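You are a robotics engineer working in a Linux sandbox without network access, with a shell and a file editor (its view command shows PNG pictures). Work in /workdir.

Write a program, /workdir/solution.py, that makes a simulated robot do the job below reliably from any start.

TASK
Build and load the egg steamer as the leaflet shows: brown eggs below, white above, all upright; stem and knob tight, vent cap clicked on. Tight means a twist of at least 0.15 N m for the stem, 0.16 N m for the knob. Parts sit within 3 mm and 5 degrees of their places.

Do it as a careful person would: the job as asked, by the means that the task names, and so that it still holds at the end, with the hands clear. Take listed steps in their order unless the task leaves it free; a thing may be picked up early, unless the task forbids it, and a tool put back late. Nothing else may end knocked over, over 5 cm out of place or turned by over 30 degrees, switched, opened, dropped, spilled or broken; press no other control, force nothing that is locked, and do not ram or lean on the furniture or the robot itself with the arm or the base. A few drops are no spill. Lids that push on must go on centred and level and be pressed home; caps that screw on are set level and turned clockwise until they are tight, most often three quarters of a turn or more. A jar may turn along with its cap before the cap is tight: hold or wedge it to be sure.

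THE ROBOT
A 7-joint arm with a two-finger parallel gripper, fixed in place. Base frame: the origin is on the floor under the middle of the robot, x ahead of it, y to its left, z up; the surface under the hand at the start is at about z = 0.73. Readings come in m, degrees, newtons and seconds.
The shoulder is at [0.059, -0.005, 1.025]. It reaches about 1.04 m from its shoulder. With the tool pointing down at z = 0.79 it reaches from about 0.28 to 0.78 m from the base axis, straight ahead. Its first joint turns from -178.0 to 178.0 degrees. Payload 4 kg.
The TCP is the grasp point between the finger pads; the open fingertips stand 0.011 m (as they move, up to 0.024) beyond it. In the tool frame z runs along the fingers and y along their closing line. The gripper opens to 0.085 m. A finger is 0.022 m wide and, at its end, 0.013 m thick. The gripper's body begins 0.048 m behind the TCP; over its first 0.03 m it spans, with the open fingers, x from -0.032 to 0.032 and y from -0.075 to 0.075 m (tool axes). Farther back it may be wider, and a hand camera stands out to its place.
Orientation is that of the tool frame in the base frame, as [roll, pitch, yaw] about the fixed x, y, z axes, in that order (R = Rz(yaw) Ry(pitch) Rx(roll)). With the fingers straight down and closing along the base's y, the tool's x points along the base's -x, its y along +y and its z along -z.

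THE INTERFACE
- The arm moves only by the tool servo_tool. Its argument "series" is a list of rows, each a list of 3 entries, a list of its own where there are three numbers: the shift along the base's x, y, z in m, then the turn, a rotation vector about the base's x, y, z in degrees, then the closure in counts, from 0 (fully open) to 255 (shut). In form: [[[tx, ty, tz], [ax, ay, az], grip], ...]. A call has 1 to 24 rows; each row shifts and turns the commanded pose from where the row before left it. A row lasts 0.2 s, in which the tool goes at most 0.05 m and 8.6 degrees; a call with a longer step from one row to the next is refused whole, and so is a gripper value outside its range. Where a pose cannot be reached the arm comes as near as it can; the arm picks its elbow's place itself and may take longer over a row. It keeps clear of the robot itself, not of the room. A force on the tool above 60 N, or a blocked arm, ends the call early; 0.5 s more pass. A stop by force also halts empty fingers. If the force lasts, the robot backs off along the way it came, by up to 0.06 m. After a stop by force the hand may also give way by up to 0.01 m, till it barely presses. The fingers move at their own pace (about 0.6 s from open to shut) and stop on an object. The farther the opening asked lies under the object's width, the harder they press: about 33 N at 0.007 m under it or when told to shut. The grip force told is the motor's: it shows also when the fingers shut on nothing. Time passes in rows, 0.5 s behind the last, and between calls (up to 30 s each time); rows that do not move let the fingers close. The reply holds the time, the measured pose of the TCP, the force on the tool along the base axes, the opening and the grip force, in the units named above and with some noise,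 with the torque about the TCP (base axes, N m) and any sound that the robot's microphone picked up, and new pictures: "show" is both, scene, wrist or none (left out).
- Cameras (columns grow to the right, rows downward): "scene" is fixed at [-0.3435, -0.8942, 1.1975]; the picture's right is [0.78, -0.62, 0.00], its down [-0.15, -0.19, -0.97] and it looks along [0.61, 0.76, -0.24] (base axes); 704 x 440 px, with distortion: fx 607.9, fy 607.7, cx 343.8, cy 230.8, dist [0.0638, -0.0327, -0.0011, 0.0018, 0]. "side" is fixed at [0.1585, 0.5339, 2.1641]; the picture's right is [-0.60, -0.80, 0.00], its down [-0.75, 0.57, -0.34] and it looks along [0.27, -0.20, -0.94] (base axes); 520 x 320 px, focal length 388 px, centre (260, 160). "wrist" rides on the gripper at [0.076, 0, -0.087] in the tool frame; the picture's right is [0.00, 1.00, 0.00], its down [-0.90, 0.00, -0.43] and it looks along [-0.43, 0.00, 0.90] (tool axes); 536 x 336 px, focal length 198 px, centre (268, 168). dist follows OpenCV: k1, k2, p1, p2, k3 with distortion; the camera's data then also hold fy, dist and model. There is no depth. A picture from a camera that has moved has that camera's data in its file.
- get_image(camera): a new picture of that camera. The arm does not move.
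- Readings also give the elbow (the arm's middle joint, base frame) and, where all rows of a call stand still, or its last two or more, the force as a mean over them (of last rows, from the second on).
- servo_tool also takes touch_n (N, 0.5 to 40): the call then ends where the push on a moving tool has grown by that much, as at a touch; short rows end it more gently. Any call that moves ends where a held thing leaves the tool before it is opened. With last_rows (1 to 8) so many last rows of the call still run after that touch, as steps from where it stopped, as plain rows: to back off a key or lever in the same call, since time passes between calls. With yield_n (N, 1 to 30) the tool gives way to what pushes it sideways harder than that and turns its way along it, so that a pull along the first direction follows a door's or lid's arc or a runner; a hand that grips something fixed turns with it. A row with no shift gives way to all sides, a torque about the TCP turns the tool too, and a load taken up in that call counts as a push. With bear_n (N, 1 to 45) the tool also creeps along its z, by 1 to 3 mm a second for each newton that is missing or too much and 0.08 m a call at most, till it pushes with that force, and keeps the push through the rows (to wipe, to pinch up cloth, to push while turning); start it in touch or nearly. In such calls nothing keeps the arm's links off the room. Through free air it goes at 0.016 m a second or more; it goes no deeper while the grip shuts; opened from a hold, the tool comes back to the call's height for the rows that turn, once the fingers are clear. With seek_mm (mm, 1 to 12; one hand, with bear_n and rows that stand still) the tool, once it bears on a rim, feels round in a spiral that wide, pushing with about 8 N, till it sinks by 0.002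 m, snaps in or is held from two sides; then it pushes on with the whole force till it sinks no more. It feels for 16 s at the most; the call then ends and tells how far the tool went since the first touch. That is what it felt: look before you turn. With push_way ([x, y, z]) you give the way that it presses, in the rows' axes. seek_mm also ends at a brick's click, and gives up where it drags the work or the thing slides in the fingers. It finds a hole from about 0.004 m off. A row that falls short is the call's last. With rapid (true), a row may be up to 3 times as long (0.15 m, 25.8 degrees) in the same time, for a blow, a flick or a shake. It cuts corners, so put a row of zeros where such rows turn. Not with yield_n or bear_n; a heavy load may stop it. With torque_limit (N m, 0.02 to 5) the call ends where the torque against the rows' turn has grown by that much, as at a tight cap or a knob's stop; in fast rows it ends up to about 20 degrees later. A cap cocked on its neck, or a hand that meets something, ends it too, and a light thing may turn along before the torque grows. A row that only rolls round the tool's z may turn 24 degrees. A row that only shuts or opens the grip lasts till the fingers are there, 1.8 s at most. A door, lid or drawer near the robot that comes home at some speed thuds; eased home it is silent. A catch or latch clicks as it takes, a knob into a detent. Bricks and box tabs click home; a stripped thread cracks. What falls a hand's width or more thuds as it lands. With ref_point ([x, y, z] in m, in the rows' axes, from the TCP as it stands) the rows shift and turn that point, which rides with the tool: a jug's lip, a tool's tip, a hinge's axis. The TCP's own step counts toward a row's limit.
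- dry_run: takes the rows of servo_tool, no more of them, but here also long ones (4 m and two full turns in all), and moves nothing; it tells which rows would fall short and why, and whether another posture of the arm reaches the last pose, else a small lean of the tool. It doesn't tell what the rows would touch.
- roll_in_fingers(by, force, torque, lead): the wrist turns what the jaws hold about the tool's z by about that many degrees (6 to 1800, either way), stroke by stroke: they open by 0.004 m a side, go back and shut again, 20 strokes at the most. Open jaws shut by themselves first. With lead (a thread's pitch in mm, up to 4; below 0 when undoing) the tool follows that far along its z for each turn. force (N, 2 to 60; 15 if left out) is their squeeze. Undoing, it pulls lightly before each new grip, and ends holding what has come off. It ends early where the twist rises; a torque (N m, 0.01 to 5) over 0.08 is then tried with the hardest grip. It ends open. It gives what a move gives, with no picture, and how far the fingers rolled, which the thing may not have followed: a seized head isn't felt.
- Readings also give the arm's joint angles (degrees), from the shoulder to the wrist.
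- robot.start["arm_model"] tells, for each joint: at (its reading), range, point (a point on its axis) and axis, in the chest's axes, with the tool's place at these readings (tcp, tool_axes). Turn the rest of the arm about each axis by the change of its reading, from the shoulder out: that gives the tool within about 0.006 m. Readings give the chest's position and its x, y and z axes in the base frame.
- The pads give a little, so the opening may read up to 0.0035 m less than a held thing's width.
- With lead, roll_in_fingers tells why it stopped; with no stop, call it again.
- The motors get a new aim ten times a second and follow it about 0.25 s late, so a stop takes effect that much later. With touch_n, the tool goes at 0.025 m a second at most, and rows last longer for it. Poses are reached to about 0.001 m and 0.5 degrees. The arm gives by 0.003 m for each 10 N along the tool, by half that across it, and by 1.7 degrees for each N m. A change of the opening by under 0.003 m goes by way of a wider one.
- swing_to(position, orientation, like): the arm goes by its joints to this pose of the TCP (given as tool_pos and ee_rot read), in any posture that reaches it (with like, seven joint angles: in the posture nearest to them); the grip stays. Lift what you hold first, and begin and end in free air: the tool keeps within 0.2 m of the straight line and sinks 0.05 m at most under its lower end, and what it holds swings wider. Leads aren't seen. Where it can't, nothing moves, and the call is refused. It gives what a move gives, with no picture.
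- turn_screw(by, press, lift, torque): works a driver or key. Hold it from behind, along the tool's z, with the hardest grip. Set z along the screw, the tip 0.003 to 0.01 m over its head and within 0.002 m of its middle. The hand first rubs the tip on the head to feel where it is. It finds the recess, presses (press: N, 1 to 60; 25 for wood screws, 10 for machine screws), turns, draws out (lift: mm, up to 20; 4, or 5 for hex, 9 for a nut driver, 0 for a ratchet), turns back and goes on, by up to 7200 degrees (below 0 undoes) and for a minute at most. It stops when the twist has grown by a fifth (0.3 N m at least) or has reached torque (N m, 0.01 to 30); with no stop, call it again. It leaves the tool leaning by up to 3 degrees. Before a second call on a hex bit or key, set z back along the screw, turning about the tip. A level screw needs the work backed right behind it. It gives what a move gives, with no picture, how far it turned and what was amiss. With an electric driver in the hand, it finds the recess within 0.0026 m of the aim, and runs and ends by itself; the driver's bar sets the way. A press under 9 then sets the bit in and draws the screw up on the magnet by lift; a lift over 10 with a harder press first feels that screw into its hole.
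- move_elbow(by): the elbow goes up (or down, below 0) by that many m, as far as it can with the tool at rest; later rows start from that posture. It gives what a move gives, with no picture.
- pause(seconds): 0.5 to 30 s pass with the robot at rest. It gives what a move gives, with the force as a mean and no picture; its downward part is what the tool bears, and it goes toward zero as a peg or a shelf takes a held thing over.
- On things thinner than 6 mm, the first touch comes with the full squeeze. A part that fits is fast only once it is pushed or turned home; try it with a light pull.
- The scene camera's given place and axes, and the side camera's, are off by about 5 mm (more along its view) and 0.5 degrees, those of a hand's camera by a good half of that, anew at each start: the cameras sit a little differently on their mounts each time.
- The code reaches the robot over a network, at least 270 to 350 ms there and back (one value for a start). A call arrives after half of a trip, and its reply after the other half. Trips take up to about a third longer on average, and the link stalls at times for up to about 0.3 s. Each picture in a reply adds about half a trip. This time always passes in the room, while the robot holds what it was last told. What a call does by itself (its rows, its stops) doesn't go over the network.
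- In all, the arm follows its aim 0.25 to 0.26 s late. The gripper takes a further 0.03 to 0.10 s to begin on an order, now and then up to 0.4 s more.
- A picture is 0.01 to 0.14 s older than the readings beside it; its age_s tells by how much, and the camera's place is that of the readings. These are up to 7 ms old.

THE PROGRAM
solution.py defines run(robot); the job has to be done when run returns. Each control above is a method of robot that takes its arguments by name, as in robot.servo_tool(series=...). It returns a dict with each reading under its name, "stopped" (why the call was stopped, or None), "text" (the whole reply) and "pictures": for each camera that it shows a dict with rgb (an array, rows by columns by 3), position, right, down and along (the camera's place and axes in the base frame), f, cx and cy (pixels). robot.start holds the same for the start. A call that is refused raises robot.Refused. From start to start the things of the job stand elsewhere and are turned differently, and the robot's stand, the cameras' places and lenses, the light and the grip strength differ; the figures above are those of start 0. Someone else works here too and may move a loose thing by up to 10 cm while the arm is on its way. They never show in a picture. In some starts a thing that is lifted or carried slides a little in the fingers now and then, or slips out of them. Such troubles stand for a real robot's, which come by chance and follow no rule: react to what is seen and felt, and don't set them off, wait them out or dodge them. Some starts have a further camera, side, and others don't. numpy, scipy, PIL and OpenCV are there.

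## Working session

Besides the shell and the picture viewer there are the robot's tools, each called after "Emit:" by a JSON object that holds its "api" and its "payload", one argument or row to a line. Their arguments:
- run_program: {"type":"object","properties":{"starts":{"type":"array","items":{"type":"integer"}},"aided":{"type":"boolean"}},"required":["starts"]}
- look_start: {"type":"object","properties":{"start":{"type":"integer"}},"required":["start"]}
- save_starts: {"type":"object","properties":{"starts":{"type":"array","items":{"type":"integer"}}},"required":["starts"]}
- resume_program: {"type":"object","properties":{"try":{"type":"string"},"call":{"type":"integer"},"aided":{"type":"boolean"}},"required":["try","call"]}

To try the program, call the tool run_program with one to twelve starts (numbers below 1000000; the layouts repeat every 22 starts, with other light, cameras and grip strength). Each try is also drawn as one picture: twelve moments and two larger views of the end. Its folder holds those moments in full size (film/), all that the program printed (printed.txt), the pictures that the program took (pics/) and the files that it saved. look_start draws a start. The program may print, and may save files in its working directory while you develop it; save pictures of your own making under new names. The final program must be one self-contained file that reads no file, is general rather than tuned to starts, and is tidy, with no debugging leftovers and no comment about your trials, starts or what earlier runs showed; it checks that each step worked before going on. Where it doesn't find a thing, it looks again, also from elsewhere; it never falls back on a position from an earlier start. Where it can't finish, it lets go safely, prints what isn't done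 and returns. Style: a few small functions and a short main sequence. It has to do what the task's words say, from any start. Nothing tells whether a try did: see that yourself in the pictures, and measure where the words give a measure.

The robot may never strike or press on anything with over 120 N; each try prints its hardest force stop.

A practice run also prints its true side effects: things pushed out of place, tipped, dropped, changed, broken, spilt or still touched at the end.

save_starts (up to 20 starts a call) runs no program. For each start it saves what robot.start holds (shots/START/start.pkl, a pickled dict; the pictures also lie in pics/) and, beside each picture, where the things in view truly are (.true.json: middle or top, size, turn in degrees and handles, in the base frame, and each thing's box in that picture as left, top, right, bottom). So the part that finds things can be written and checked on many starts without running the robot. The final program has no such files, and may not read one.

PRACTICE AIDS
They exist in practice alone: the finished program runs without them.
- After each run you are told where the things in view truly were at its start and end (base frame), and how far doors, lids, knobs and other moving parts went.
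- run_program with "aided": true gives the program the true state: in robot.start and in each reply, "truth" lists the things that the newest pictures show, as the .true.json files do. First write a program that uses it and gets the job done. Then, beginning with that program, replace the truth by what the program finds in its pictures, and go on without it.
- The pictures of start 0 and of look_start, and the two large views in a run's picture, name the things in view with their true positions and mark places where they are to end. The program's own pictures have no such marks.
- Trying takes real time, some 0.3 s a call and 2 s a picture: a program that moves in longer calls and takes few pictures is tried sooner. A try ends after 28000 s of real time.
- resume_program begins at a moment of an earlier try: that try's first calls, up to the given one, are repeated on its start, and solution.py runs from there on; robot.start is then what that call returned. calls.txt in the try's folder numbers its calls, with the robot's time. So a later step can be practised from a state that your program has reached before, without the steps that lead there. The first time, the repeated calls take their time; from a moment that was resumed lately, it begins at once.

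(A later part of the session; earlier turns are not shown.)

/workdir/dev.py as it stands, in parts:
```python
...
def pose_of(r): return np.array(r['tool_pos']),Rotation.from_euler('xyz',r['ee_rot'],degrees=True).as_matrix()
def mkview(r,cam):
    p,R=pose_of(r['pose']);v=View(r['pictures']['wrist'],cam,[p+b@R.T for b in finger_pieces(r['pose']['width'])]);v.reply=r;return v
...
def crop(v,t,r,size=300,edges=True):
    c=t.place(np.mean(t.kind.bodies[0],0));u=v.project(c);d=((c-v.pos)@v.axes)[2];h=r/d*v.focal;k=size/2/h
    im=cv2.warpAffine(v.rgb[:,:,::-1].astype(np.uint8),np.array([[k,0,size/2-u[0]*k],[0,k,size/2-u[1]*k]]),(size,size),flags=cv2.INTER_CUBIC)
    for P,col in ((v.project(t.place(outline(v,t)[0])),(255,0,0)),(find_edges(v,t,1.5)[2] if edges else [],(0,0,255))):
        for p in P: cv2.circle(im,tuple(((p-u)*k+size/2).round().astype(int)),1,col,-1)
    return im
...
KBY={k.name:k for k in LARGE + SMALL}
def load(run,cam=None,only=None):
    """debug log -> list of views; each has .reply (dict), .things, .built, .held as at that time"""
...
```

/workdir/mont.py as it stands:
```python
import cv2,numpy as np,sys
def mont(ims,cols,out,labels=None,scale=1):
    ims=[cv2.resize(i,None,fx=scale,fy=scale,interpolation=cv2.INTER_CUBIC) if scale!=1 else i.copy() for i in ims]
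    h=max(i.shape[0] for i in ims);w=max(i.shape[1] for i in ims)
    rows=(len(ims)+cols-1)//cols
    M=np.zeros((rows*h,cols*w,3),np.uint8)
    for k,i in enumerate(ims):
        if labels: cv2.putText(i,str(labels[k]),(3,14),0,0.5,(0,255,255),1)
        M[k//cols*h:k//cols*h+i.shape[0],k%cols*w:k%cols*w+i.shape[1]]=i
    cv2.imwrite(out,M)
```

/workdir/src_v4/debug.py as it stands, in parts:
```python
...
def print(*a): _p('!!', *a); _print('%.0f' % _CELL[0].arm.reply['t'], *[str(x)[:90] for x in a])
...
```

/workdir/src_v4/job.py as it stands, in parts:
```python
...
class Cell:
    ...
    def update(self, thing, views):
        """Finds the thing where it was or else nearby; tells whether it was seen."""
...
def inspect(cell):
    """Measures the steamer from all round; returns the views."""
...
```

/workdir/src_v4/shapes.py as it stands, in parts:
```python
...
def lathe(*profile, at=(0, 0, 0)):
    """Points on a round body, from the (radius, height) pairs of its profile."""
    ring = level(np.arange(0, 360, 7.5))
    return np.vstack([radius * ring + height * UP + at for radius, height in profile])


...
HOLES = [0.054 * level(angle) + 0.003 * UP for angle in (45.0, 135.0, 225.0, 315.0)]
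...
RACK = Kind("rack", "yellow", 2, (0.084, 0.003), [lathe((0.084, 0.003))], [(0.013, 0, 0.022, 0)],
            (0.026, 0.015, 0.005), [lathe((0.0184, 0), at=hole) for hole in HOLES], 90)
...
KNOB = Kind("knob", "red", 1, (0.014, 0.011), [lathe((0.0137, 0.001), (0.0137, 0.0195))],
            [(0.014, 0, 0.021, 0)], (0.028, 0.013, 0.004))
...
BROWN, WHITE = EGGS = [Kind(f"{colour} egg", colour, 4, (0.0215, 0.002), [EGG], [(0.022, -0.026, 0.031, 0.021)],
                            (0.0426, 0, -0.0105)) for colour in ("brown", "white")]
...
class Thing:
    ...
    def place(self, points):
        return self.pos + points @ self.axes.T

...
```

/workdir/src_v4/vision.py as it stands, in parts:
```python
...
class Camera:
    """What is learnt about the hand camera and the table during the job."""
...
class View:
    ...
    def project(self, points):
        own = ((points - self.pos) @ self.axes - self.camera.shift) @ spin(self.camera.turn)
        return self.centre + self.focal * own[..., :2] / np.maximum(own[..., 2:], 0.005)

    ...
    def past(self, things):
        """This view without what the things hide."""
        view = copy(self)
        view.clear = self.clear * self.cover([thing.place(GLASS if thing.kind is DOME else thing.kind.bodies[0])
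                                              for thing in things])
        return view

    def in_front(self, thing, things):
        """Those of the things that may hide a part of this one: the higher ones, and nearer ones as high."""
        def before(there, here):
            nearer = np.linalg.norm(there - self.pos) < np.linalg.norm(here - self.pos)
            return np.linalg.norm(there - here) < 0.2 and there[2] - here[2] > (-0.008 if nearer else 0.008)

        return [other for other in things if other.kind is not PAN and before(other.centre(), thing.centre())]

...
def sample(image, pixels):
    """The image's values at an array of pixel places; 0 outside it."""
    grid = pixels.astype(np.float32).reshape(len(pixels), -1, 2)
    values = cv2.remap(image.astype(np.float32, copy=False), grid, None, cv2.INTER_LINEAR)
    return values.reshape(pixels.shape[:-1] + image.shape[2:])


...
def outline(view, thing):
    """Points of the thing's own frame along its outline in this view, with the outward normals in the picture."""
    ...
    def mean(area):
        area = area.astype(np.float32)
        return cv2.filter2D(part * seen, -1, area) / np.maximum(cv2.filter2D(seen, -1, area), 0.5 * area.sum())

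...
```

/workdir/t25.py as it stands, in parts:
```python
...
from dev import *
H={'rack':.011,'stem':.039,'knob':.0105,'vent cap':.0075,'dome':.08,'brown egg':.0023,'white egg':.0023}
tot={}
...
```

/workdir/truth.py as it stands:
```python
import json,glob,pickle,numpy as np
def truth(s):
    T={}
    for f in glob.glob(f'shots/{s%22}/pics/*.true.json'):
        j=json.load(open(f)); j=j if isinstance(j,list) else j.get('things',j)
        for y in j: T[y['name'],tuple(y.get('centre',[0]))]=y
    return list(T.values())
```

```bash
cd /workdir && cat > t26.py <<'EOF'
from dev import *
ims=[]
for s in ('028_start61','028_start44'):
    L=pickle.load(open(glob.glob(f'runs/{s}*/log.pkl')[0],'rb'))
    I=[i for i,r in enumerate(L) if r['tag']=='set_on' and r['in_hand'] and r['in_hand'][0]=='knob'][:4];del L
    V=load(s,only=set(I));P,A=pose_of(V[I[0]].reply['pose']);a,b=(V[I[0]].held.pos-P)@A,A.T@V[I[0]].held.axes
    for i in I:
        v=V[i];P,A=pose_of(v.reply['pose']);h=Thing(KNOB,P+A@a,A@b)
        ims.append(crop(v,h,0.03,300))
    for i in I:
        v=V[i];P,A=pose_of(v.reply['pose']);h=Thing(KNOB,P+A@a,A@b)
        v.rgb=np.dstack([v.colours['red'].astype(np.float32)*255,v.clear*90,v.clear*0]);ims.append(crop(v,h,0.03,300,False))
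mont(ims,4,'v/a.png')
EOF
python3 t26.py
```

```text
(no output)
```

View /workdir/v/a.png

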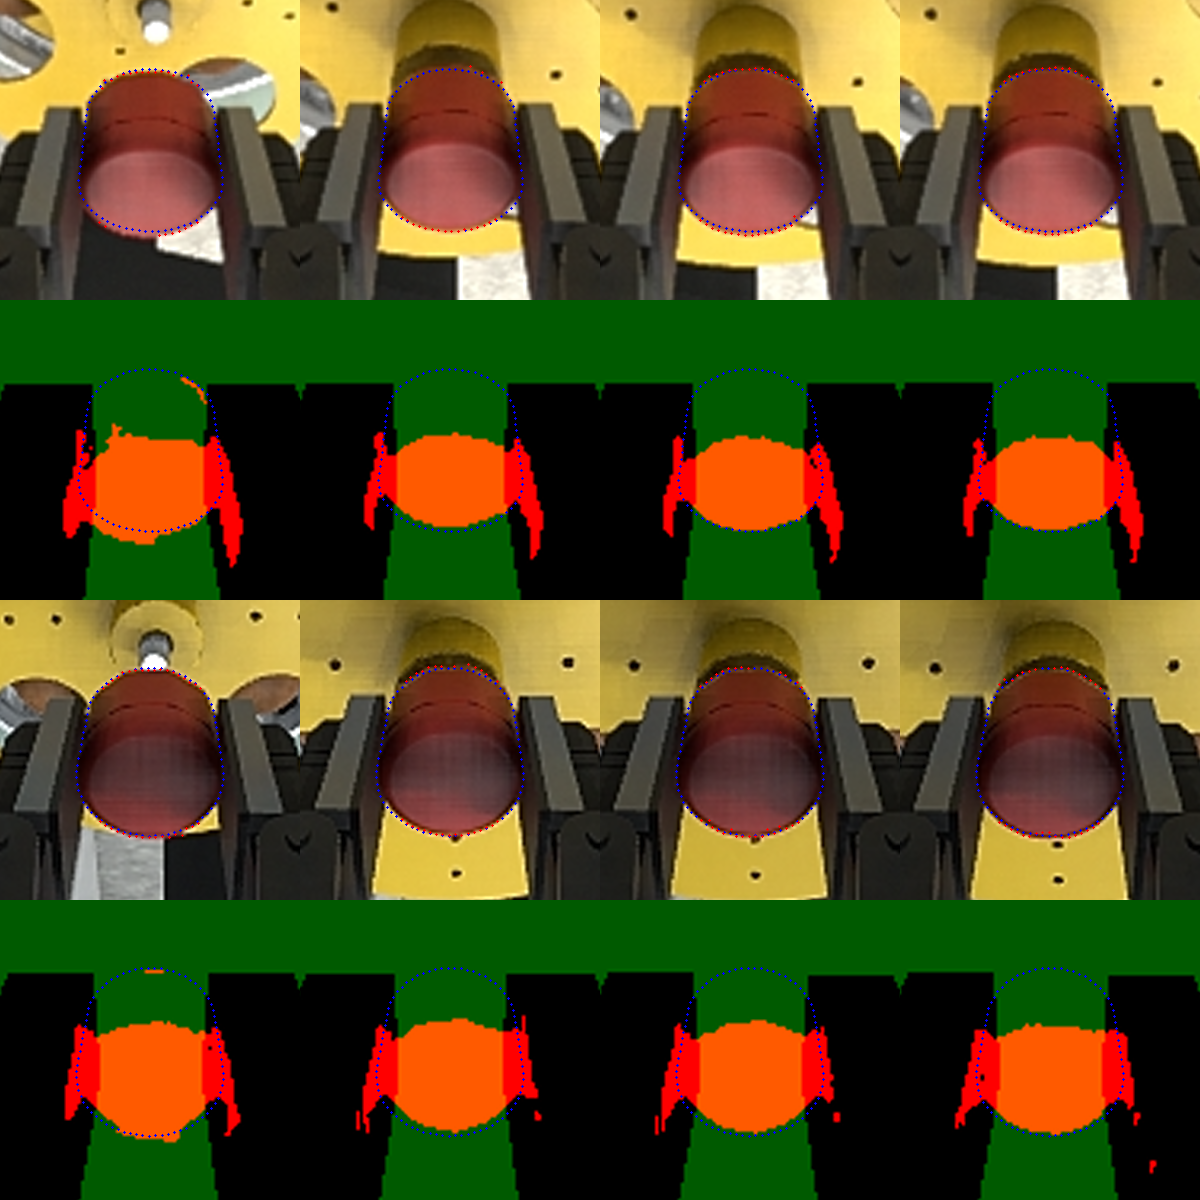

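```bash
cd /workdir && f(){ sed 's/ q \[[^]]*\]//' runs/028_start$1/trace.txt | cut -c1-185; }; f 57 | awk '$1>590 && $1<1050' | awk '/fit check_hold/{n++; if(n%12!=1) next} {print}' | grep -E 'fit|!!|held|heading|search|TOUCH|pic .* reach' | head -70
```

```text
 590.1   fit update 2v 1t q 0.85 brown egg [0.4639 0.4942 0.7559] tilt 1.9@-100 yaw -1.2 TRUE [0.464, 0.494, 0.758] yaw -87.0 tilt 0
 590.1   grasp heading 100 tilt 0
 602.6    pic 59 reach
 602.6   fit confirm 1v 1t q 0.92 brown egg [0.4635 0.4942 0.7566] tilt 1.6@-106 yaw -1.2 TRUE [0.464, 0.494, 0.758] yaw -87.0 tilt 0
 602.6   fit confirm 3v 1t q 0.86 brown egg [0.4638 0.4941 0.756 ] tilt 1.4@-89 yaw -1.3 TRUE [0.464, 0.494, 0.758] yaw -87.0 tilt 0
 617.3   place heading 29 tilt 1 1.0 seat [0.5804 0.1672 0.7669]
 626.9   held check_hold brown egg [0.5769 0.1645 0.8276] tilt 0.2@135 yaw -105.2
 626.9   fit check_hold 1v 1t q 0.19 brown egg [0.5776 0.1642 0.8281] tilt 2.6@-79 yaw -105.2 TRUE [0.578, 0.166, 0.829] yaw 174.0 tilt 2
 626.9   fit confirm 1v 5t q 0.56 rack [0.5376 0.1339 0.75  ] tilt 0.0@0 yaw 173.1 TRUE [0.538, 0.133, 0.761] yaw -7.0 tilt 0
 626.9   fit confirm 3v 5t q 0.59 rack [0.5379 0.1338 0.7502] tilt 0.0@0 yaw 173.2 TRUE [0.538, 0.133, 0.761] yaw -7.0 tilt 0
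 626.9   fit confirm 3v 1t q 0.74 rack [0.5379 0.1338 0.7501] tilt 0.0@0 yaw 173.3 TRUE [0.538, 0.133, 0.761] yaw -7.0 tilt 0
 630.1      #277 st 8 {'touch_n': 3} [0.583, 0.169, 0.7897] F [0.6, 1.3, -0.7] Mz 0.0 w 0.0422 9.9 ['stopped in row 8: TOUCH']
 633.0      #278 st 21 {'touch_n': 2} [0.5838, 0.1688, 0.7902] F [-0.3, -0.5, 0.1] Mz -0.01 w 0.0422 9.3 ['stopped in row 2: TOUCH']
 634.4   held check_hold brown egg [0.584  0.169  0.7743] tilt 0.2@109 yaw -105.2
 634.4   fit check_hold 1v 1t q 0.35 brown egg [0.5848 0.1704 0.7742] tilt 0.7@14 yaw -105.2 TRUE [0.585, 0.17, 0.776] yaw 174.0 tilt 2
 634.4 !! Setback: the brown egg did not come to rest in its hole
 645.8   fit update 2v 5t q 0.62 rack [0.5378 0.1338 0.7501] tilt 0.0@0 yaw 173.3 TRUE [0.538, 0.133, 0.761] yaw -7.0 tilt 0
 645.8   place heading 14 tilt 1 1.0 seat [0.5802 0.1673 0.7669]
 651.5   held check_hold brown egg [0.5808 0.1689 0.825 ] tilt 0.1@120 yaw -119.9
 651.5   fit check_hold 1v 1t q 0.57 brown egg [0.582  0.1697 0.8242] tilt 1.4@-84 yaw -119.9 TRUE [0.583, 0.17, 0.827] yaw 159.0 tilt 2
 651.5   fit confirm 1v 5t q 0.59 rack [0.5378 0.1337 0.75  ] tilt 0.0@0 yaw 173.1 TRUE [0.538, 0.133, 0.761] yaw -7.0 tilt 0
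 651.5   fit confirm 3v 5t q 0.62 rack [0.5378 0.1338 0.75  ] tilt 0.0@0 yaw 173.2 TRUE [0.538, 0.133, 0.761] yaw -7.0 tilt 0
 651.5   fit confirm 3v 1t q 0.75 rack [0.5378 0.1338 0.75  ] tilt 0.0@0 yaw 173.1 TRUE [0.538, 0.133, 0.761] yaw -7.0 tilt 0
 659.4      #294 st 21 {'touch_n': 2} [0.5789, 0.1657, 0.7826] F [-0.4, 1.2, 0.1] Mz 0.03 w 0.0422 9.3 ['stopped in row 9: TOUCH']
 662.0   held release brown egg [0.5803 0.1662 0.7659] tilt 0.2@34 yaw -120.0
 672.6   fit update 2v 6t q 0.59 rack [0.5378 0.1338 0.7501] tilt 0.0@0 yaw 173.3 TRUE [0.538, 0.133, 0.761] yaw -7.0 tilt 0
 684.0   fit update 2v 1t q 0.91 brown egg [0.5181 0.4446 0.7642] tilt 2.8@-116 yaw -4.8 TRUE [0.518, 0.444, 0.765] yaw -89.0 tilt 0
 684.0   grasp heading -10 tilt 0
 692.9    pic 69 reach
 692.9   fit confirm 1v 1t q 0.91 brown egg [0.5177 0.4441 0.7623] tilt 2.9@-110 yaw -4.8 TRUE [0.518, 0.444, 0.765] yaw -89.0 tilt 0
 692.9   fit confirm 3v 1t q 0.87 brown egg [0.5181 0.4446 0.7638] tilt 1.6@-64 yaw -4.9 TRUE [0.518, 0.444, 0.765] yaw -89.0 tilt 0
 706.3   place heading 11 tilt 2 1.0 seat [0.4954 0.1003 0.7669]
 712.5   held check_hold brown egg [0.4962 0.1016 0.8287] tilt 0.1@132 yaw -14.8
 712.5   fit check_hold 1v 1t q 0.77 brown egg [0.4952 0.1017 0.8282] tilt 2.8@73 yaw -14.9 TRUE [0.496, 0.102, 0.83] yaw -99.0 tilt 2
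 712.5   fit confirm 1v 6t q 0.45 rack [0.5379 0.1342 0.7501] tilt 0.0@0 yaw 173.2 TRUE [0.538, 0.133, 0.761] yaw -7.0 tilt 0
 712.5   fit confirm 3v 6t q 0.53 rack [0.5378 0.1339 0.75  ] tilt 0.0@0 yaw 173.2 TRUE [0.538, 0.133, 0.761] yaw -7.0 tilt 0
 712.5   fit confirm 3v 1t q 0.73 rack [0.5378 0.1339 0.7502] tilt 0.0@0 yaw 173.2 TRUE [0.538, 0.133, 0.761] yaw -7.0 tilt 0
 720.1      #329 st 21 {'touch_n': 2} [0.4962, 0.0999, 0.7805] F [-0.2, -0.1, -0.5] Mz 0.0 w 0.042 9.6 ['stopped in row 3: TOUCH']
 721.6   held release brown egg [0.4953 0.1002 0.7685] tilt 0.1@-159 yaw -14.8
 748.0   fit update 4v 7t q 0.51 rack [0.5378 0.1339 0.7501] tilt 0.0@0 yaw 173.1 TRUE [0.538, 0.133, 0.761] yaw -7.0 tilt 0
 748.0   fit inspect 4v 1t q 0.48 pan [0.5374 0.1342 0.7298] tilt 0.0@0 yaw 81.8 TRUE [0.538, 0.134, 0.757] yaw 82.0 tilt 0
 748.0   fit inspect 4v 1t q 0.75 rack [0.5376 0.1338 0.7501] tilt 0.0@0 yaw 173.2 TRUE [0.538, 0.133, 0.761] yaw -7.0 tilt 0
 748.0   fit load_eggs 4v 1t q 0.59 brown egg [0.5042 0.1768 0.7667] tilt 6.7@81 yaw -13.0 TRUE [0.505, 0.177, 0.768] yaw -100.0 tilt 7
 748.0   fit load_eggs 4v 1t q 0.50 brown egg [0.5706 0.0909 0.7664] tilt 3.0@49 yaw 77.9 TRUE [0.571, 0.091, 0.768] yaw -13.0 tilt 0
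 748.0   fit load_eggs 4v 1t q 0.51 brown egg [0.5806 0.1665 0.7664] tilt 0.6@169 yaw -116.1 TRUE [0.581, 0.167, 0.768] yaw 159.0 tilt 3
 748.0   fit load_eggs 4v 1t q 0.68 brown egg [0.4946 0.0995 0.7672] tilt 2.8@112 yaw -17.2 TRUE [0.495, 0.1, 0.768] yaw -100.0 tilt 4
 759.8   fit update 2v 5t q 0.59 rack [0.5376 0.1338 0.7499] tilt 0.0@0 yaw 173.3 TRUE [0.538, 0.133, 0.761] yaw -7.0 tilt 0
 759.8   fit neighbour 2v 1t q 0.48 brown egg [0.5045 0.1765 0.7669] tilt 5.4@93 yaw -12.4 TRUE [0.505, 0.177, 0.768] yaw -100.0 tilt 7
 759.8   search brown egg []
 770.4   fit update 2v 1t q 0.62 brown egg [0.5042 0.1766 0.7663] tilt 7.2@103 yaw -13.1 TRUE [0.505, 0.177, 0.768] yaw -100.0 tilt 7
 770.4   grasp heading 91 tilt 0
 780.2    pic 79 reach
 780.2   fit confirm 1v 1t q 0.80 brown egg [0.5041 0.1771 0.7678] tilt 7.0@102 yaw -13.1 TRUE [0.505, 0.177, 0.768] yaw -100.0 tilt 7
 780.2   fit confirm 3v 1t q 0.68 brown egg [0.5042 0.1767 0.7667] tilt 5.2@96 yaw -12.9 TRUE [0.505, 0.177, 0.768] yaw -100.0 tilt 7
 790.8   place heading 104 tilt 5 1.0 seat [0.5041 0.1761 0.7667]
 795.1   held check_hold brown egg [0.5022 0.1776 0.827 ] tilt 0.2@-124 yaw 0.3
 795.1   fit check_hold 1v 1t q 0.83 brown egg [0.5028 0.1764 0.8261] tilt 0.9@-17 yaw 0.4 TRUE [0.503, 0.177, 0.829] yaw -86.0 tilt 1
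 795.1   fit confirm 1v 5t q 0.63 rack [0.5376 0.1336 0.75  ] tilt 0.0@0 yaw 173.4 TRUE [0.538, 0.133, 0.761] yaw -7.0 tilt 0
 795.1   fit confirm 3v 5t q 0.57 rack [0.5376 0.1337 0.7499] tilt 0.0@0 yaw 173.3 TRUE [0.538, 0.133, 0.761] yaw -7.0 tilt 0
 795.1   fit confirm 3v 1t q 0.64 rack [0.5378 0.1338 0.7502] tilt 0.0@0 yaw 173.2 TRUE [0.538, 0.133, 0.761] yaw -7.0 tilt 0
 801.8      #373 st 21 {'touch_n': 2} [0.5045, 0.1762, 0.7804] F [0.1, -0.5, -0.9] Mz -0.03 w 0.042 10.0 ['stopped in row 7: TOUCH']
 804.0   held release brown egg [0.505  0.176  0.7672] tilt 0.2@90 yaw 0.4
 819.2   fit update 2v 6t q 0.58 rack [0.5377 0.1339 0.7504] tilt 0.0@0 yaw 173.2 TRUE [0.538, 0.133, 0.761] yaw -7.0 tilt 0
 828.0   fit update 2v 1t q 0.54 brown egg [0.5714 0.0904 0.768 ] tilt 0.9@84 yaw 84.1 TRUE [0.571, 0.091, 0.768] yaw -14.0 tilt 0
 828.0   grasp heading -66 tilt 0
 839.6    pic 85 reach
 839.6   fit confirm 1v 1t q 0.90 brown egg [0.5711 0.0907 0.7671] tilt 0.8@87 yaw 84.1 TRUE [0.571, 0.091, 0.768] yaw -14.0 tilt 0
 839.6   fit confirm 3v 1t q 0.67 brown egg [0.5713 0.0905 0.7677] tilt 0.5@-59 yaw 85.1 TRUE [0.571, 0.091, 0.768] yaw -14.0 tilt 0
 849.9   place heading -61 tilt 0 1.0 seat [0.5711 0.0914 0.7672]
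 853.7   held check_hold brown egg [0.5712 0.0919 0.8267] tilt 0.3@115 yaw 90.2
```

```bash
cd /workdir && f(){ sed 's/ q \[[^]]*\]//' runs/028_start$1/trace.txt | cut -c1-185; }; f 60 | awk '$1>1290 && $1<1400' | awk '/fit check_hold/{n++; if(n%12!=1) next} {print}' | head -70
```

```text
1292.6      #532 st 8 {'touch_n': 3} [0.4784, 0.0318, 0.8553] F [-0.2, 0.9, -0.3] Mz 0.03 w 0.0422 11.6 
1295.0      #533 st 1  [0.4774, 0.031, 0.8527] F [0.2, -0.4, -0.6] Mz -0.03 w 0.0422 10.9 
1296.0      #534 st 1  [0.4777, 0.0325, 0.8516] F [0.5, 0.0, -0.5] Mz 0.0 w 0.0422 11.9 
1297.1      #535 st 1  [0.4778, 0.0324, 0.8521] F [1.0, -0.1, 0.2] Mz 0.0 w 0.0422 11.4 
1298.1      #536 st 1  [0.4774, 0.0313, 0.8531] F [-0.3, 0.4, -1.2] Mz 0.01 w 0.0422 11.5 
1299.2      #537 st 21 {'touch_n': 2} [0.4778, 0.0312, 0.8486] F [0.0, -0.5, -0.3] Mz 0.03 w 0.0422 11.3 ['stopped in row 8: TOUCH']
1301.7   held release white egg [0.4771 0.0296 0.8325] tilt 0.1@-104 yaw -45.3
1301.7      #538 st 1  [0.4778, 0.0322, 0.8487] F [0.6, -0.5, 0.0] Mz 0.0 w 0.0595 0.0 ['mean force: [0.13, -0.19, 0.0]']
1302.9      #539 st 3  [0.4762, 0.0308, 0.9087] F [-0.3, 0.2, 0.2] Mz -0.03 w 0.0595 0.1 
1304.3 > seat_egg white egg
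1304.3 > locate rack
1304.3      #540 st 24  [0.4514, 0.1352, 0.9398] F [-1.4, 0.0, -0.5] Mz 0.01 w 0.0595 0.1 
1310.0      #541 st 4  [0.4494, 0.1436, 0.9393] F [0.6, 0.2, 0.5] Mz -0.01 w 0.0595 0.0 
1311.7      #542 st 1  [0.449, 0.1414, 0.9396] F [-0.1, 0.0, 0.2] Mz 0.01 w 0.0595 0.1 
1312.7    pic 114 locate
1312.7      #544 st 7  [0.4711, -0.023, 0.9406] F [-0.3, 0.1, 0.2] Mz 0.01 w 0.0595 0.1 
1315.5      #545 st 1  [0.4735, -0.0212, 0.9392] F [0.0, -0.3, 0.9] Mz 0.01 w 0.0595 0.1 
1316.5    pic 115 locate
1316.5   fit update 2v 12t q 0.61 rack [0.5152 0.0685 0.8167] tilt 0.0@0 yaw 89.7 TRUE [0.515, 0.068, 0.828] yaw 0.0 tilt 0
1316.5 > locate white egg
1316.5      #547 st 24  [0.3582, 0.5494, 0.9395] F [0.0, -0.8, 0.3] Mz 0.0 w 0.0595 0.1 
1323.3      #548 st 3  [0.3382, 0.5689, 0.9391] F [0.7, -0.2, -0.2] Mz 0.01 w 0.0595 0.0 
1324.7      #549 st 1  [0.3386, 0.5691, 0.9392] F [0.0, 0.2, -0.9] Mz 0.02 w 0.0595 0.1 
1325.8    pic 116 locate
1325.8      #551 st 9  [0.5136, 0.4405, 0.9386] F [-0.5, -0.3, 0.9] Mz 0.02 w 0.0595 0.0 
1329.0      #552 st 1  [0.5131, 0.4433, 0.9401] F [0.4, 0.2, 0.1] Mz 0.01 w 0.0595 0.1 
1330.0    pic 117 locate
1330.0   fit update 2v 1t q 0.96 white egg [0.4545 0.5456 0.7554] tilt 1.2@-136 yaw -1.1 TRUE [0.454, 0.545, 0.758] yaw -48.0 tilt 0
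1330.0   grasp heading 59 tilt 10
1330.0 > reach white egg
1330.0      #554 st 1  [0.5128, 0.4433, 0.9401] F [0.4, -0.4, -0.2] Mz 0.0 w 0.0595 0.1 ['mean force: [0.1, -0.02, 0.0]']
1335.1      #555 st 15  [0.4625, 0.526, 0.9387] F [-0.8, 0.1, -0.3] Mz -0.02 w 0.0595 0.1 
1339.0      #556 swing_to 0  [0.4634, 0.5255, 0.9394] F [-0.2, -0.7, 0.3] Mz 0.0 w 0.0595 0.1 
1341.7      #557 st 4  [0.4558, 0.5423, 0.8279] F [-1.5, -1.0, -0.1] Mz -0.02 w 0.0595 0.0 
1343.3    pic 118 reach
1343.3   fit confirm 1v 1t q 0.07 white egg [0.4548 0.5438 0.7572] tilt 1.2@-138 yaw -1.1 TRUE [0.401, 0.53, 0.752] yaw 39.0 tilt 110
1343.3 !! Setback: the white egg is not where it was
1343.3 > recover
1343.3      #559 st 1  [0.4557, 0.5425, 0.8283] F [-0.1, 0.9, -1.3] Mz 0.02 w 0.0694 0.1 ['mean force: [-0.05, -0.37, 0.0]', 'heard: thud, thud']
1345.1      #560 st 3  [0.4556, 0.543, 0.8888] F [-0.1, 0.3, -0.6] Mz 0.01 w 0.0694 0.0 
1346.5 > seat_egg white egg
1346.5 > locate rack
1346.5      #561 st 24  [0.4564, 0.1625, 0.9393] F [0.1, 0.5, 0.2] Mz 0.02 w 0.0694 0.1 
1352.2      #562 st 4  [0.4484, 0.1434, 0.9391] F [-0.2, -1.0, -0.1] Mz -0.01 w 0.0694 0.0 
1353.8      #563 st 1  [0.4477, 0.1413, 0.9402] F [0.8, -1.1, -0.1] Mz 0.03 w 0.0694 0.1 
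1354.8    pic 119 locate
1354.8      #565 st 7  [0.4731, -0.0238, 0.9382] F [0.8, 0.0, 0.0] Mz -0.03 w 0.0694 0.0 
1357.8      #566 st 1  [0.4733, -0.0208, 0.94] F [0.2, -0.1, 0.8] Mz 0.04 w 0.0694 0.1 
1358.8    pic 120 locate
1358.8   fit update 2v 12t q 0.62 rack [0.5154 0.0684 0.8165] tilt 0.0@0 yaw 89.7 TRUE [0.515, 0.068, 0.828] yaw 0.0 tilt 0
1358.8 > locate white egg
1358.8      #568 st 24  [0.3594, 0.5511, 0.9408] F [-0.6, 0.8, 0.7] Mz -0.01 w 0.0694 0.0 
1365.7      #569 st 3  [0.338, 0.5699, 0.941] F [0.2, -0.1, 0.3] Mz -0.01 w 0.0694 0.1 
1367.1      #570 st 1  [0.3392, 0.5696, 0.9401] F [0.2, -0.1, 0.9] Mz -0.05 w 0.0694 0.2 
1368.2    pic 121 locate
1368.2      #572 st 9  [0.5123, 0.4417, 0.9368] F [0.2, 0.4, -0.4] Mz -0.01 w 0.0694 0.1 
1371.3      #573 st 1  [0.5126, 0.4428, 0.939] F [-0.4, 0.7, -0.7] Mz -0.01 w 0.0694 0.0 
1372.3    pic 122 locate
1372.3   fit update 2v 1t q 0.07 white egg [0.4553 0.5457 0.7576] tilt 3.5@113 yaw -0.4 TRUE [0.476, 0.105, 0.768] yaw -20.0 tilt 1
1372.3   search white egg []
1372.3   search white egg []
1372.3      #575 st 16  [0.3928, 0.4452, 0.9411] F [0.4, -1.0, -0.7] Mz -0.02 w 0.0694 0.1 
1377.2      #576 st 1  [0.3929, 0.4443, 0.9382] F [0.4, -0.9, 0.3] Mz 0.01 w 0.0694 0.1 
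1378.3    pic 123 locate
1378.3      #578 st 7  [0.5306, 0.5113, 0.9412] F [0.4, 0.1, -0.4] Mz -0.02 w 0.0694 0.1 
1381.1      #579 st 1  [0.5304, 0.5106, 0.9396] F [-1.1, -0.1, -0.7] Mz -0.03 w 0.0694 0.1 
1382.1    pic 124 locate
1382.1   fit update 4v 1t q 0.04 white egg [0.4542 0.5454 0.7576] tilt 3.2@96 yaw -1.0 TRUE [0.476, 0.105, 0.768] yaw -20.0 tilt 1
1382.1   search white egg []
1382.1   search white egg []
```

```bash
cd /workdir && f(){ sed 's/ q \[[^]]*\]//' runs/028_start$1/trace.txt | cut -c1-185; }; f 57 | awk '$1>880 && $1<1020' | awk '/fit check_hold/{n++; if(n%12!=1) next} {print}' | grep -E 'fit (load|update|confirm 1v).* egg|!!|heading|search|pic .* (reach|inspect)' | head -40; f 62 | grep -E 'fit load_eggs|!!' | cut -c1-150
```

```text
 881.4    pic 88 inspect
 889.7    pic 89 inspect
 894.4    pic 90 inspect
 894.4   fit load_eggs 4v 1t q 0.48 brown egg [0.5805 0.1667 0.7663] tilt 0.9@-39 yaw -120.5 TRUE [0.581, 0.167, 0.768] yaw 160.0 tilt 3
 894.4   fit load_eggs 4v 1t q 0.64 brown egg [0.4948 0.0995 0.7674] tilt 4.2@106 yaw -18.6 TRUE [0.495, 0.1, 0.768] yaw -100.0 tilt 4
 894.4   fit load_eggs 4v 1t q 0.60 brown egg [0.5043 0.1765 0.766 ] tilt 5.3@30 yaw 3.7 TRUE [0.505, 0.176, 0.768] yaw -86.0 tilt 4
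 894.4   fit load_eggs 4v 1t q 0.50 brown egg [0.5706 0.091  0.7673] tilt 4.2@85 yaw 89.1 TRUE [0.571, 0.091, 0.768] yaw -9.0 tilt 0
 906.0   search brown egg []
 917.1   fit update 2v 1t q 0.58 brown egg [0.5044 0.1764 0.7654] tilt 3.8@72 yaw 4.9 TRUE [0.505, 0.176, 0.768] yaw -86.0 tilt 4
 917.1   grasp heading 90 tilt 0
 926.8    pic 95 reach
 926.8   fit confirm 1v 1t q 0.70 brown egg [0.5044 0.1763 0.7664] tilt 3.5@68 yaw 4.9 TRUE [0.505, 0.176, 0.768] yaw -86.0 tilt 4
 940.7   place heading 100 tilt 2 1.0 seat [0.5047 0.1768 0.7669]
 982.9   fit update 2v 1t q 0.63 brown egg [0.5802 0.1667 0.7657] tilt 4.0@24 yaw -113.0 TRUE [0.581, 0.167, 0.768] yaw 160.0 tilt 3
 982.9   grasp heading 16 tilt 0
 989.9    pic 101 reach
 989.9   fit confirm 1v 1t q 0.14 brown egg [0.5806 0.1674 0.7677] tilt 3.8@22 yaw -113.0 TRUE [0.581, 0.167, 0.768] yaw 160.0 tilt 3
 989.9 !! Setback: the brown egg is not where it was
1010.4   fit update 2v 1t q 0.58 brown egg [0.5801 0.167  0.7657] tilt 1.8@14 yaw -111.4 TRUE [0.581, 0.167, 0.768] yaw 160.0 tilt 3
1010.4   grasp heading 16 tilt 0
1019.1    pic 106 reach
1019.1   fit confirm 1v 1t q 0.14 brown egg [0.5802 0.1669 0.7669] tilt 1.8@12 yaw -111.4 TRUE [0.581, 0.167, 0.768] yaw 160.0 tilt 3
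1019.1 !! Setback: the brown egg is not where it was
 721.2   fit load_eggs 4v 1t q 0.47 brown egg [0.5283 0.0893 0.7654] tilt 2.3@15 yaw -26.3 TRUE [0.528, 0.089, 0.767] yaw -11.0 tilt 1
 721.2   fit load_eggs 4v 1t q 0.58 brown egg [0.5279 0.1657 0.7661] tilt 2.2@140 yaw 60.1 TRUE [0.527, 0.166, 0.768] yaw -115.0 tilt 2
 721.2   fit load_eggs 4v 1t q 0.69 brown egg [0.4515 0.1649 0.7659] tilt 3.2@-20 yaw -137.3 TRUE [0.451, 0.165, 0.768] yaw -163.0 tilt 3
 721.2   fit load_eggs 4v 1t q 0.69 brown egg [0.4521 0.0882 0.7656] tilt 6.0@81 yaw 0.7 TRUE [0.452, 0.089, 0.768] yaw -100.0 tilt 1
 861.3   fit load_eggs 4v 1t q 0.59 brown egg [0.5277 0.1656 0.7659] tilt 2.5@140 yaw 54.4 TRUE [0.527, 0.166, 0.768] yaw -115.0 tilt 2
 861.3   fit load_eggs 4v 1t q 0.68 brown egg [0.4513 0.165  0.7658] tilt 3.9@-19 yaw -134.4 TRUE [0.451, 0.165, 0.768] yaw -164.0 tilt 3
 861.3   fit load_eggs 4v 1t q 0.68 brown egg [0.4517 0.0883 0.7662] tilt 4.2@56 yaw 29.4 TRUE [0.452, 0.089, 0.768] yaw -66.0 tilt 1
 861.3   fit load_eggs 4v 1t q 0.48 brown egg [0.5279 0.0892 0.7661] tilt 3.4@68 yaw -18.1 TRUE [0.528, 0.089, 0.768] yaw 0.0 tilt 1
 947.2   fit load_eggs 4v 1t q 0.58 brown egg [0.528  0.1656 0.766 ] tilt 3.8@144 yaw 51.1 TRUE [0.527, 0.166, 0.768] yaw -115.0 tilt 2
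 947.2   fit load_eggs 4v 1t q 0.66 brown egg [0.4514 0.1649 0.7657] tilt 3.2@-10 yaw -135.8 TRUE [0.451, 0.165, 0.768] yaw -164.0 tilt 2
 947.2   fit load_eggs 4v 1t q 0.70 brown egg [0.452  0.0886 0.7661] tilt 2.3@39 yaw 30.7 TRUE [0.452, 0.089, 0.768] yaw -66.0 tilt 1
 947.2   fit load_eggs 4v 1t q 0.46 brown egg [0.5281 0.0893 0.7663] tilt 5.2@96 yaw -9.7 TRUE [0.528, 0.09, 0.768] yaw -3.0 tilt 2
1023.5   fit load_eggs 4v 1t q 0.58 brown egg [0.5277 0.1652 0.7662] tilt 2.9@155 yaw 52.4 TRUE [0.527, 0.166, 0.768] yaw -115.0 tilt 2
1023.5   fit load_eggs 4v 1t q 0.66 brown egg [0.4513 0.1648 0.7658] tilt 3.3@-34 yaw -138.3 TRUE [0.451, 0.165, 0.768] yaw -165.0 tilt 2
1023.5   fit load_eggs 4v 1t q 0.69 brown egg [0.4515 0.0882 0.7664] tilt 4.3@52 yaw 32.1 TRUE [0.452, 0.089, 0.768] yaw -66.0 tilt 1
1023.5   fit load_eggs 4v 1t q 0.47 brown egg [0.5277 0.0891 0.766 ] tilt 3.7@75 yaw -13.5 TRUE [0.528, 0.089, 0.768] yaw -6.0 tilt 2
1107.3   fit load_eggs 4v 1t q 0.60 brown egg [0.5277 0.1651 0.7662] tilt 3.1@144 yaw 52.2 TRUE [0.527, 0.165, 0.768] yaw -115.0 tilt 2
1107.3   fit load_eggs 4v 1t q 0.66 brown egg [0.4512 0.1647 0.7658] tilt 3.2@-5 yaw -138.8 TRUE [0.451, 0.165, 0.768] yaw -165.0 tilt 2
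1107.3   fit load_eggs 4v 1t q 0.66 brown egg [0.4516 0.0883 0.7663] tilt 3.7@71 yaw 30.2 TRUE [0.452, 0.089, 0.768] yaw -66.0 tilt 1
1107.3   fit load_eggs 4v 1t q 0.47 brown egg [0.5276 0.0891 0.7656] tilt 4.1@86 yaw -13.9 TRUE [0.528, 0.089, 0.768] yaw -10.0 tilt 2
1189.5   fit load_eggs 4v 1t q 0.61 brown egg [0.5276 0.165  0.7661] tilt 2.0@136 yaw 50.8 TRUE [0.527, 0.165, 0.768] yaw -115.0 tilt 2
1189.5   fit load_eggs 4v 1t q 0.71 brown egg [0.4513 0.1646 0.7657] tilt 2.8@-0 yaw -136.1 TRUE [0.451, 0.165, 0.768] yaw -166.0 tilt 2
1189.5   fit load_eggs 4v 1t q 0.69 brown egg [0.4516 0.0881 0.7663] tilt 3.3@59 yaw 30.9 TRUE [0.451, 0.088, 0.768] yaw -66.0 tilt 1
1189.5   fit load_eggs 4v 1t q 0.43 brown egg [0.528  0.089  0.7659] tilt 8.2@32 yaw -16.1 TRUE [0.528, 0.089, 0.768] yaw -12.0 tilt 6
1189.5 !! Setback: the brown eggs do not all stand upright
1268.9   fit load_eggs 4v 1t q 0.59 brown egg [0.5275 0.165  0.766 ] tilt 3.0@133 yaw 47.4 TRUE [0.527, 0.165, 0.768] yaw -115.0 tilt 2
1268.9   fit load_eggs 4v 1t q 0.65 brown egg [0.4511 0.1646 0.7655] tilt 2.7@-3 yaw -132.1 TRUE [0.451, 0.165, 0.768] yaw -166.0 tilt 2
1268.9   fit load_eggs 4v 1t q 0.69 brown egg [0.4511 0.088  0.7663] tilt 4.3@46 yaw 28.4 TRUE [0.451, 0.088, 0.768] yaw -66.0 tilt 1
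1268.9   fit load_eggs 4v 1t q 0.46 brown egg [0.5275 0.0887 0.7661] tilt 3.3@64 yaw 0.8 TRUE [0.528, 0.089, 0.768] yaw 0.0 tilt 2
1360.0   fit load_eggs 4v 1t q 0.55 brown egg [0.5277 0.1651 0.766 ] tilt 3.1@167 yaw 48.9 TRUE [0.527, 0.165, 0.768] yaw -115.0 tilt 2
1360.0   fit load_eggs 4v 1t q 0.65 brown egg [0.4512 0.1647 0.7654] tilt 3.4@-13 yaw -132.0 TRUE [0.451, 0.165, 0.768] yaw -166.0 tilt 2
1360.0   fit load_eggs 4v 1t q 0.69 brown egg [0.4513 0.088  0.766 ] tilt 4.7@54 yaw 28.2 TRUE [0.451, 0.088, 0.768] yaw -66.0 tilt 1
1360.0   fit load_eggs 4v 1t q 0.44 brown egg [0.5274 0.0888 0.7659] tilt 3.1@61 yaw -1.1 TRUE [0.528, 0.089, 0.768] yaw -5.0 tilt 2
1498.7   fit load_eggs 4v 1t q 0.59 brown egg [0.5275 0.165  0.7662] tilt 2.9@153 yaw 45.5 TRUE [0.527, 0.165, 0.768] yaw -115.0 tilt 2
1498.7   fit load_eggs 4v 1t q 0.70 brown egg [0.451  0.1646 0.7654] tilt 3.1@6 yaw -135.4 TRUE [0.451, 0.164, 0.768] yaw -167.0 tilt 2
1498.7   fit load_eggs 4v 1t q 0.68 brown egg [0.4513 0.0882 0.7659] tilt 3.1@38 yaw 28.3 TRUE [0.451, 0.088, 0.768] yaw -61.0 tilt 1
1498.7   fit load_eggs 4v 1t q 0.47 brown egg [0.5273 0.0886 0.7662] tilt 2.0@66 yaw -1.4 TRUE [0.527, 0.089, 0.768] yaw -1.0 tilt 1
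1583.8   fit load_eggs 4v 1t q 0.57 brown egg [0.5275 0.1645 0.7664] tilt 2.8@142 yaw 45.2 TRUE [0.527, 0.165, 0.768] yaw -115.0 tilt 2
1583.8   fit load_eggs 4v 1t q 0.64 brown egg [0.4512 0.1643 0.7656] tilt 2.5@14 yaw -134.8 TRUE [0.451, 0.164, 0.768] yaw -167.0 tilt 2
1583.8   fit load_eggs 4v 1t q 0.69 brown egg [0.4513 0.0877 0.7662] tilt 4.6@57 yaw 31.0 TRUE [0.451, 0.088, 0.768] yaw -61.0 tilt 1
1583.8   fit load_eggs 4v 1t q 0.47 brown egg [0.5273 0.0883 0.7663] tilt 2.7@53 yaw -1.8 TRUE [0.527, 0.089, 0.768] yaw -7.0 tilt 1
1664.7   fit load_eggs 4v 1t q 0.60 brown egg [0.5275 0.1646 0.7659] tilt 2.8@137 yaw 43.2 TRUE [0.527, 0.165, 0.768] yaw -116.0 tilt 2
1664.7   fit load_eggs 4v 1t q 0.68 brown egg [0.451  0.1645 0.7654] tilt 2.0@-19 yaw -133.8 TRUE [0.451, 0.164, 0.768] yaw -168.0 tilt 2
1664.7   fit load_eggs 4v 1t q 0.68 brown egg [0.451  0.0879 0.766 ] tilt 3.3@56 yaw 28.7 TRUE [0.451, 0.088, 0.768] yaw -61.0 tilt 1
1664.7   fit load_eggs 4v 1t q 0.45 brown egg [0.5271 0.0885 0.7655] tilt 3.8@69 yaw 2.1 TRUE [0.527, 0.089, 0.768] yaw -11.0 tilt 2
1746.2   fit load_eggs 4v 1t q 0.59 brown egg [0.5274 0.1646 0.7659] tilt 2.5@120 yaw 44.1 TRUE [0.527, 0.165, 0.768] yaw -116.0 tilt 2
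1746.2   fit load_eggs 4v 1t q 0.66 brown egg [0.4509 0.1645 0.7653] tilt 3.9@-22 yaw -132.4 TRUE [0.451, 0.164, 0.768] yaw -168.0 tilt 2
1746.2   fit load_eggs 4v 1t q 0.68 brown egg [0.451  0.0879 0.7659] tilt 3.2@44 yaw 25.1 TRUE [0.451, 0.088, 0.768] yaw -61.0 tilt 1
1746.2   fit load_eggs 4v 1t q 0.48 brown egg [0.527  0.0886 0.7656] tilt 5.1@90 yaw -1.7 TRUE [0.527, 0.089, 0.768] yaw -10.0 tilt 4
1746.2 !! Setback: the brown eggs do not all stand upright
1832.2   fit load_eggs 4v 1t q 0.59 brown egg [0.5275 0.1646 0.7661] tilt 2.3@131 yaw 43.4 TRUE [0.527, 0.165, 0.768] yaw -116.0 tilt 2
1832.2   fit load_eggs 4v 1t q 0.69 brown egg [0.4511 0.1645 0.7653] tilt 2.9@-3 yaw -133.2 TRUE [0.451, 0.164, 0.768] yaw -168.0 tilt 2
1832.2   fit load_eggs 4v 1t q 0.69 brown egg [0.4511 0.088  0.7662] tilt 3.6@46 yaw 24.8 TRUE [0.451, 0.088, 0.768] yaw -61.0 tilt 1
1832.2   fit load_eggs 4v 1t q 0.50 brown egg [0.5268 0.0882 0.7659] tilt 4.9@119 yaw 1.2 TRUE [0.527, 0.089, 0.768] yaw -12.0 tilt 4
1918.5   fit load_eggs 4v 1t q 0.58 brown egg [0.5276 0.1645 0.766 ] tilt 4.3@152 yaw 40.7 TRUE [0.527, 0.165, 0.768] yaw -116.0 tilt 2
1918.5   fit load_eggs 4v 1t q 0.64 brown egg [0.4508 0.1645 0.7653] tilt 3.3@-15 yaw -133.7 TRUE [0.451, 0.164, 0.768] yaw -168.0 tilt 2
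1918.5   fit load_eggs 4v 1t q 0.71 brown egg [0.4507 0.0878 0.766 ] tilt 4.2@46 yaw 26.1 TRUE [0.451, 0.088, 0.768] yaw -61.0 tilt 1
1918.5   fit load_eggs 4v 1t q 0.52 brown egg [0.527  0.088  0.7658] tilt 3.3@88 yaw -0.5 TRUE [0.527, 0.088, 0.768] yaw -17.0 tilt 1
2623.8   fit load_eggs 4v 1t q 0.66 white egg [0.5251 0.0876 0.8328] tilt 1.7@134 yaw 44.0 TRUE [0.525, 0.088, 0.835] yaw -41.0 tilt 1
2623.8   fit load_eggs 4v 1t q 0.65 white egg [0.4527 0.1673 0.8328] tilt 1.1@114 yaw 60.0 TRUE [0.452, 0.167, 0.835] yaw -32.0 tilt 1
2623.8   fit load_eggs 4v 1t q 0.59 white egg [0.4486 0.091  0.8328] tilt 2.7@4 yaw -137.5 TRUE [0.449, 0.091, 0.835] yaw 140.0 tilt 1
2623.8   fit load_eggs 4v 1t q 0.69 white egg [0.5291 0.1642 0.8332] tilt 1.1@122 yaw -43.0 TRUE [0.529, 0.164, 0.835] yaw 62.0 tilt 4
```

```bash
cd /workdir && cat > t27.py <<'EOF'
from dev import *
ims=[]
def both(v,t):
    a=crop(v,t,0.04,240);w=copy(v);w.rgb=np.dstack([v.colours[t.kind.colour].astype(np.float32)*255,v.clear*90,v.colours['yellow'].astype(np.float32)*255]);return a,crop(w,t,0.04,240,False)
for s,I,near in (('028_start57',[87,88,89,90,101],[.5805,.1667,.766]),('028_start62',None,[.528,.089,.766])):
    if I is None:
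        L=pickle.load(open(glob.glob(f'runs/{s}*/log.pkl')[0],'rb'));I=[i for i,r in enumerate(L) if r['tag']=='inspect' and 800<r['t']<870]+[i for i,r in enumerate(L) if r['tag']=='reach' and 870<r['t']<947][:1];del L
    V=load(s,only=set(I));t=min(V[I[-1]].things,key=lambda t:np.linalg.norm(t.pos-near))
    B=[both(V[i],t) for i in I];ims+=[b[0] for b in B]+[b[1] for b in B];print(I,V[I[0]].camera.table_colour)
mont(ims,5,'v/a.png')
EOF
python3 t27.py
```

```text
[87, 88, 89, 90, 101] [123.     133.0396 114.4541]
[81, 82, 83, 84, 89] [117.4365 129.0137 111.147 ]
```

View /workdir/v/a.png

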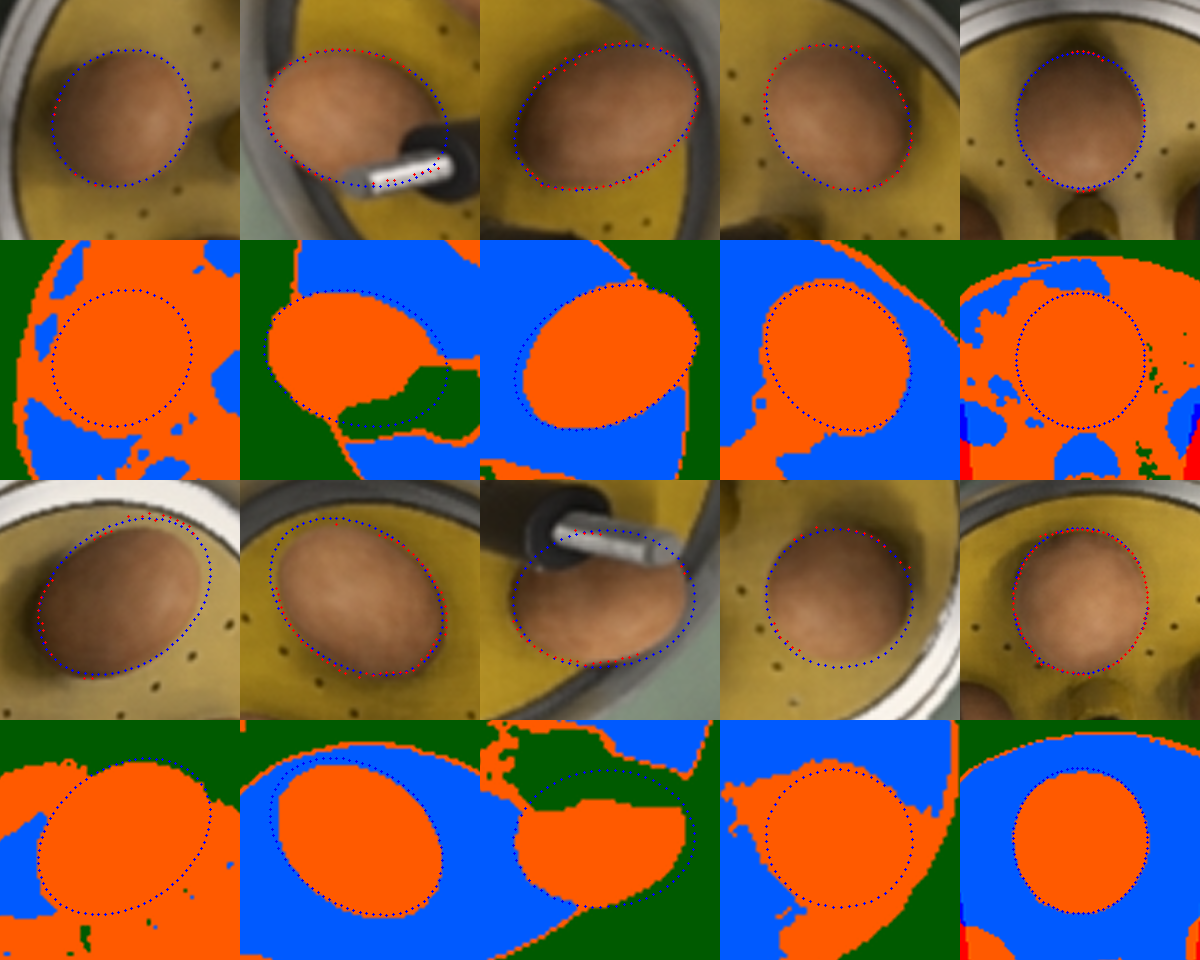

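```bash
cd /workdir && cat > t28.py <<'EOF'
# data set: every inspection with eggs; pictures with a held thing; colour samples
from dev import *
D=[];Hh=[]
for f in sorted(glob.glob('runs/02[28]_*/log.pkl')):
    L=pickle.load(open(f,'rb'));i=0;n=0
    while i<len(L):
        if L[i]['tag']=='inspect':
            G=L[i:i+4];i+=4
            if any('egg' in G[0]['things'][k][0] for k in G[0]['built']) and n<6: D.append((f[5:16],G));n+=1
        else:
            if L[i]['tag'] in('seat_egg','set_on') and L[i]['in_hand']: Hh.append((f[5:16],L[i]))
            i+=1
    del L
pickle.dump(D,open('v/inspect.pkl','wb'));pickle.dump(Hh,open('v/held.pkl','wb'));print(len(D),len(Hh))
EOF
python3 t28.py; cat >> dev.py <<'EOF'
def unpack(r):
    r=dict(r);p=dict(r['pictures']['wrist']);p['rgb']=cv2.imdecode(p['rgb'],1);r['pictures']={'wrist':p}
    c=Camera();vars(c).update(r['camera']);v=mkview(r,c);v.things=[Thing(KBY[t[0]],t[1],t[2]) for t in r['things']]
    v.built=[v.things[i] for i in r['built']];v.held=None
    if r['in_hand']:
        P,R=pose_of(r['pose']);n,a,b=r['in_hand'];v.held=Thing(KBY[n],P+R@a,R@b);del v.things[r['held']]
    return v
EOF
cat > t29.py <<'EOF'
from dev import *
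import matplotlib; matplotlib.use('Agg'); import matplotlib.pyplot as plt
S={}
def add(k,v,t,pts,mask=None):
    px=v.project(pts);ok=sample(v.past([o for o in v.in_front(t,v.things) if o is not t]).clear,px)>.99
    if mask is not None: ok&=mask
    c=(sample(cv2.GaussianBlur(v.rgb,(0,0),.7),px)[ok]+4)/(v.camera.table_colour+4)
    S.setdefault(k,[]).append(np.c_[np.log(c[:,0]/c[:,1]),np.log(c[:,2]/c[:,1]),c[:,1]])
def inner(v,t,k=.85):
    p=outline(v,t)[0];c=t.kind.bodies[0].mean(0);return t.place(np.vstack([c+(p-c)*s for s in (k,.5)]))
for name,G in pickle.load(open('v/inspect.pkl','rb'))[::2]:
    for r in G:
        v=unpack(r);R=[t for t in v.built if t.kind is RACK]
        add('rack',v,R[-1],R[-1].place(lathe((.072,.003),(.06,.003),(.03,.003))),np.min([np.linalg.norm(lathe((.072,.003),(.06,.003),(.03,.003))-h,axis=1) for h in HOLES],0)>.022)
        for t in v.built:
            if t.kind is (BROWN if len(R)==1 else WHITE) or t.kind is KNOB: add(t.kind.name,v,t,inner(v,t))
for name,r in pickle.load(open('v/held.pkl','rb')):
    if r['in_hand'][0] in('knob','brown egg','white egg','vent cap'):
        v=unpack(r);v.things=[];add('held '+v.held.kind.name,v,v.held,inner(v,v.held,.8))
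fig,ax=plt.subplots(2,4,figsize=(16,9));
for a,(k,s) in zip(ax.flat,S.items()):
    s=np.vstack(s);a.hist2d(s[:,0],s[:,1],bins=90,range=[[-.6,1.6],[-1.7,.4]],norm=matplotlib.colors.LogNorm());a.set_title(k);a.grid()
plt.tight_layout();plt.savefig('v/a.png',dpi=75);pickle.dump(S,open('v/cols.pkl','wb'))
EOF
python3 t29.py
```

```text
87 345Traceback (most recent call last):
  File "/workdir/t29.py", line 2, in <module>
    import matplotlib; matplotlib.use('Agg'); import matplotlib.pyplot as plt
    ^^^^^^^^^^^^^^^^^
ModuleNotFoundError: No module named 'matplotlib'
```

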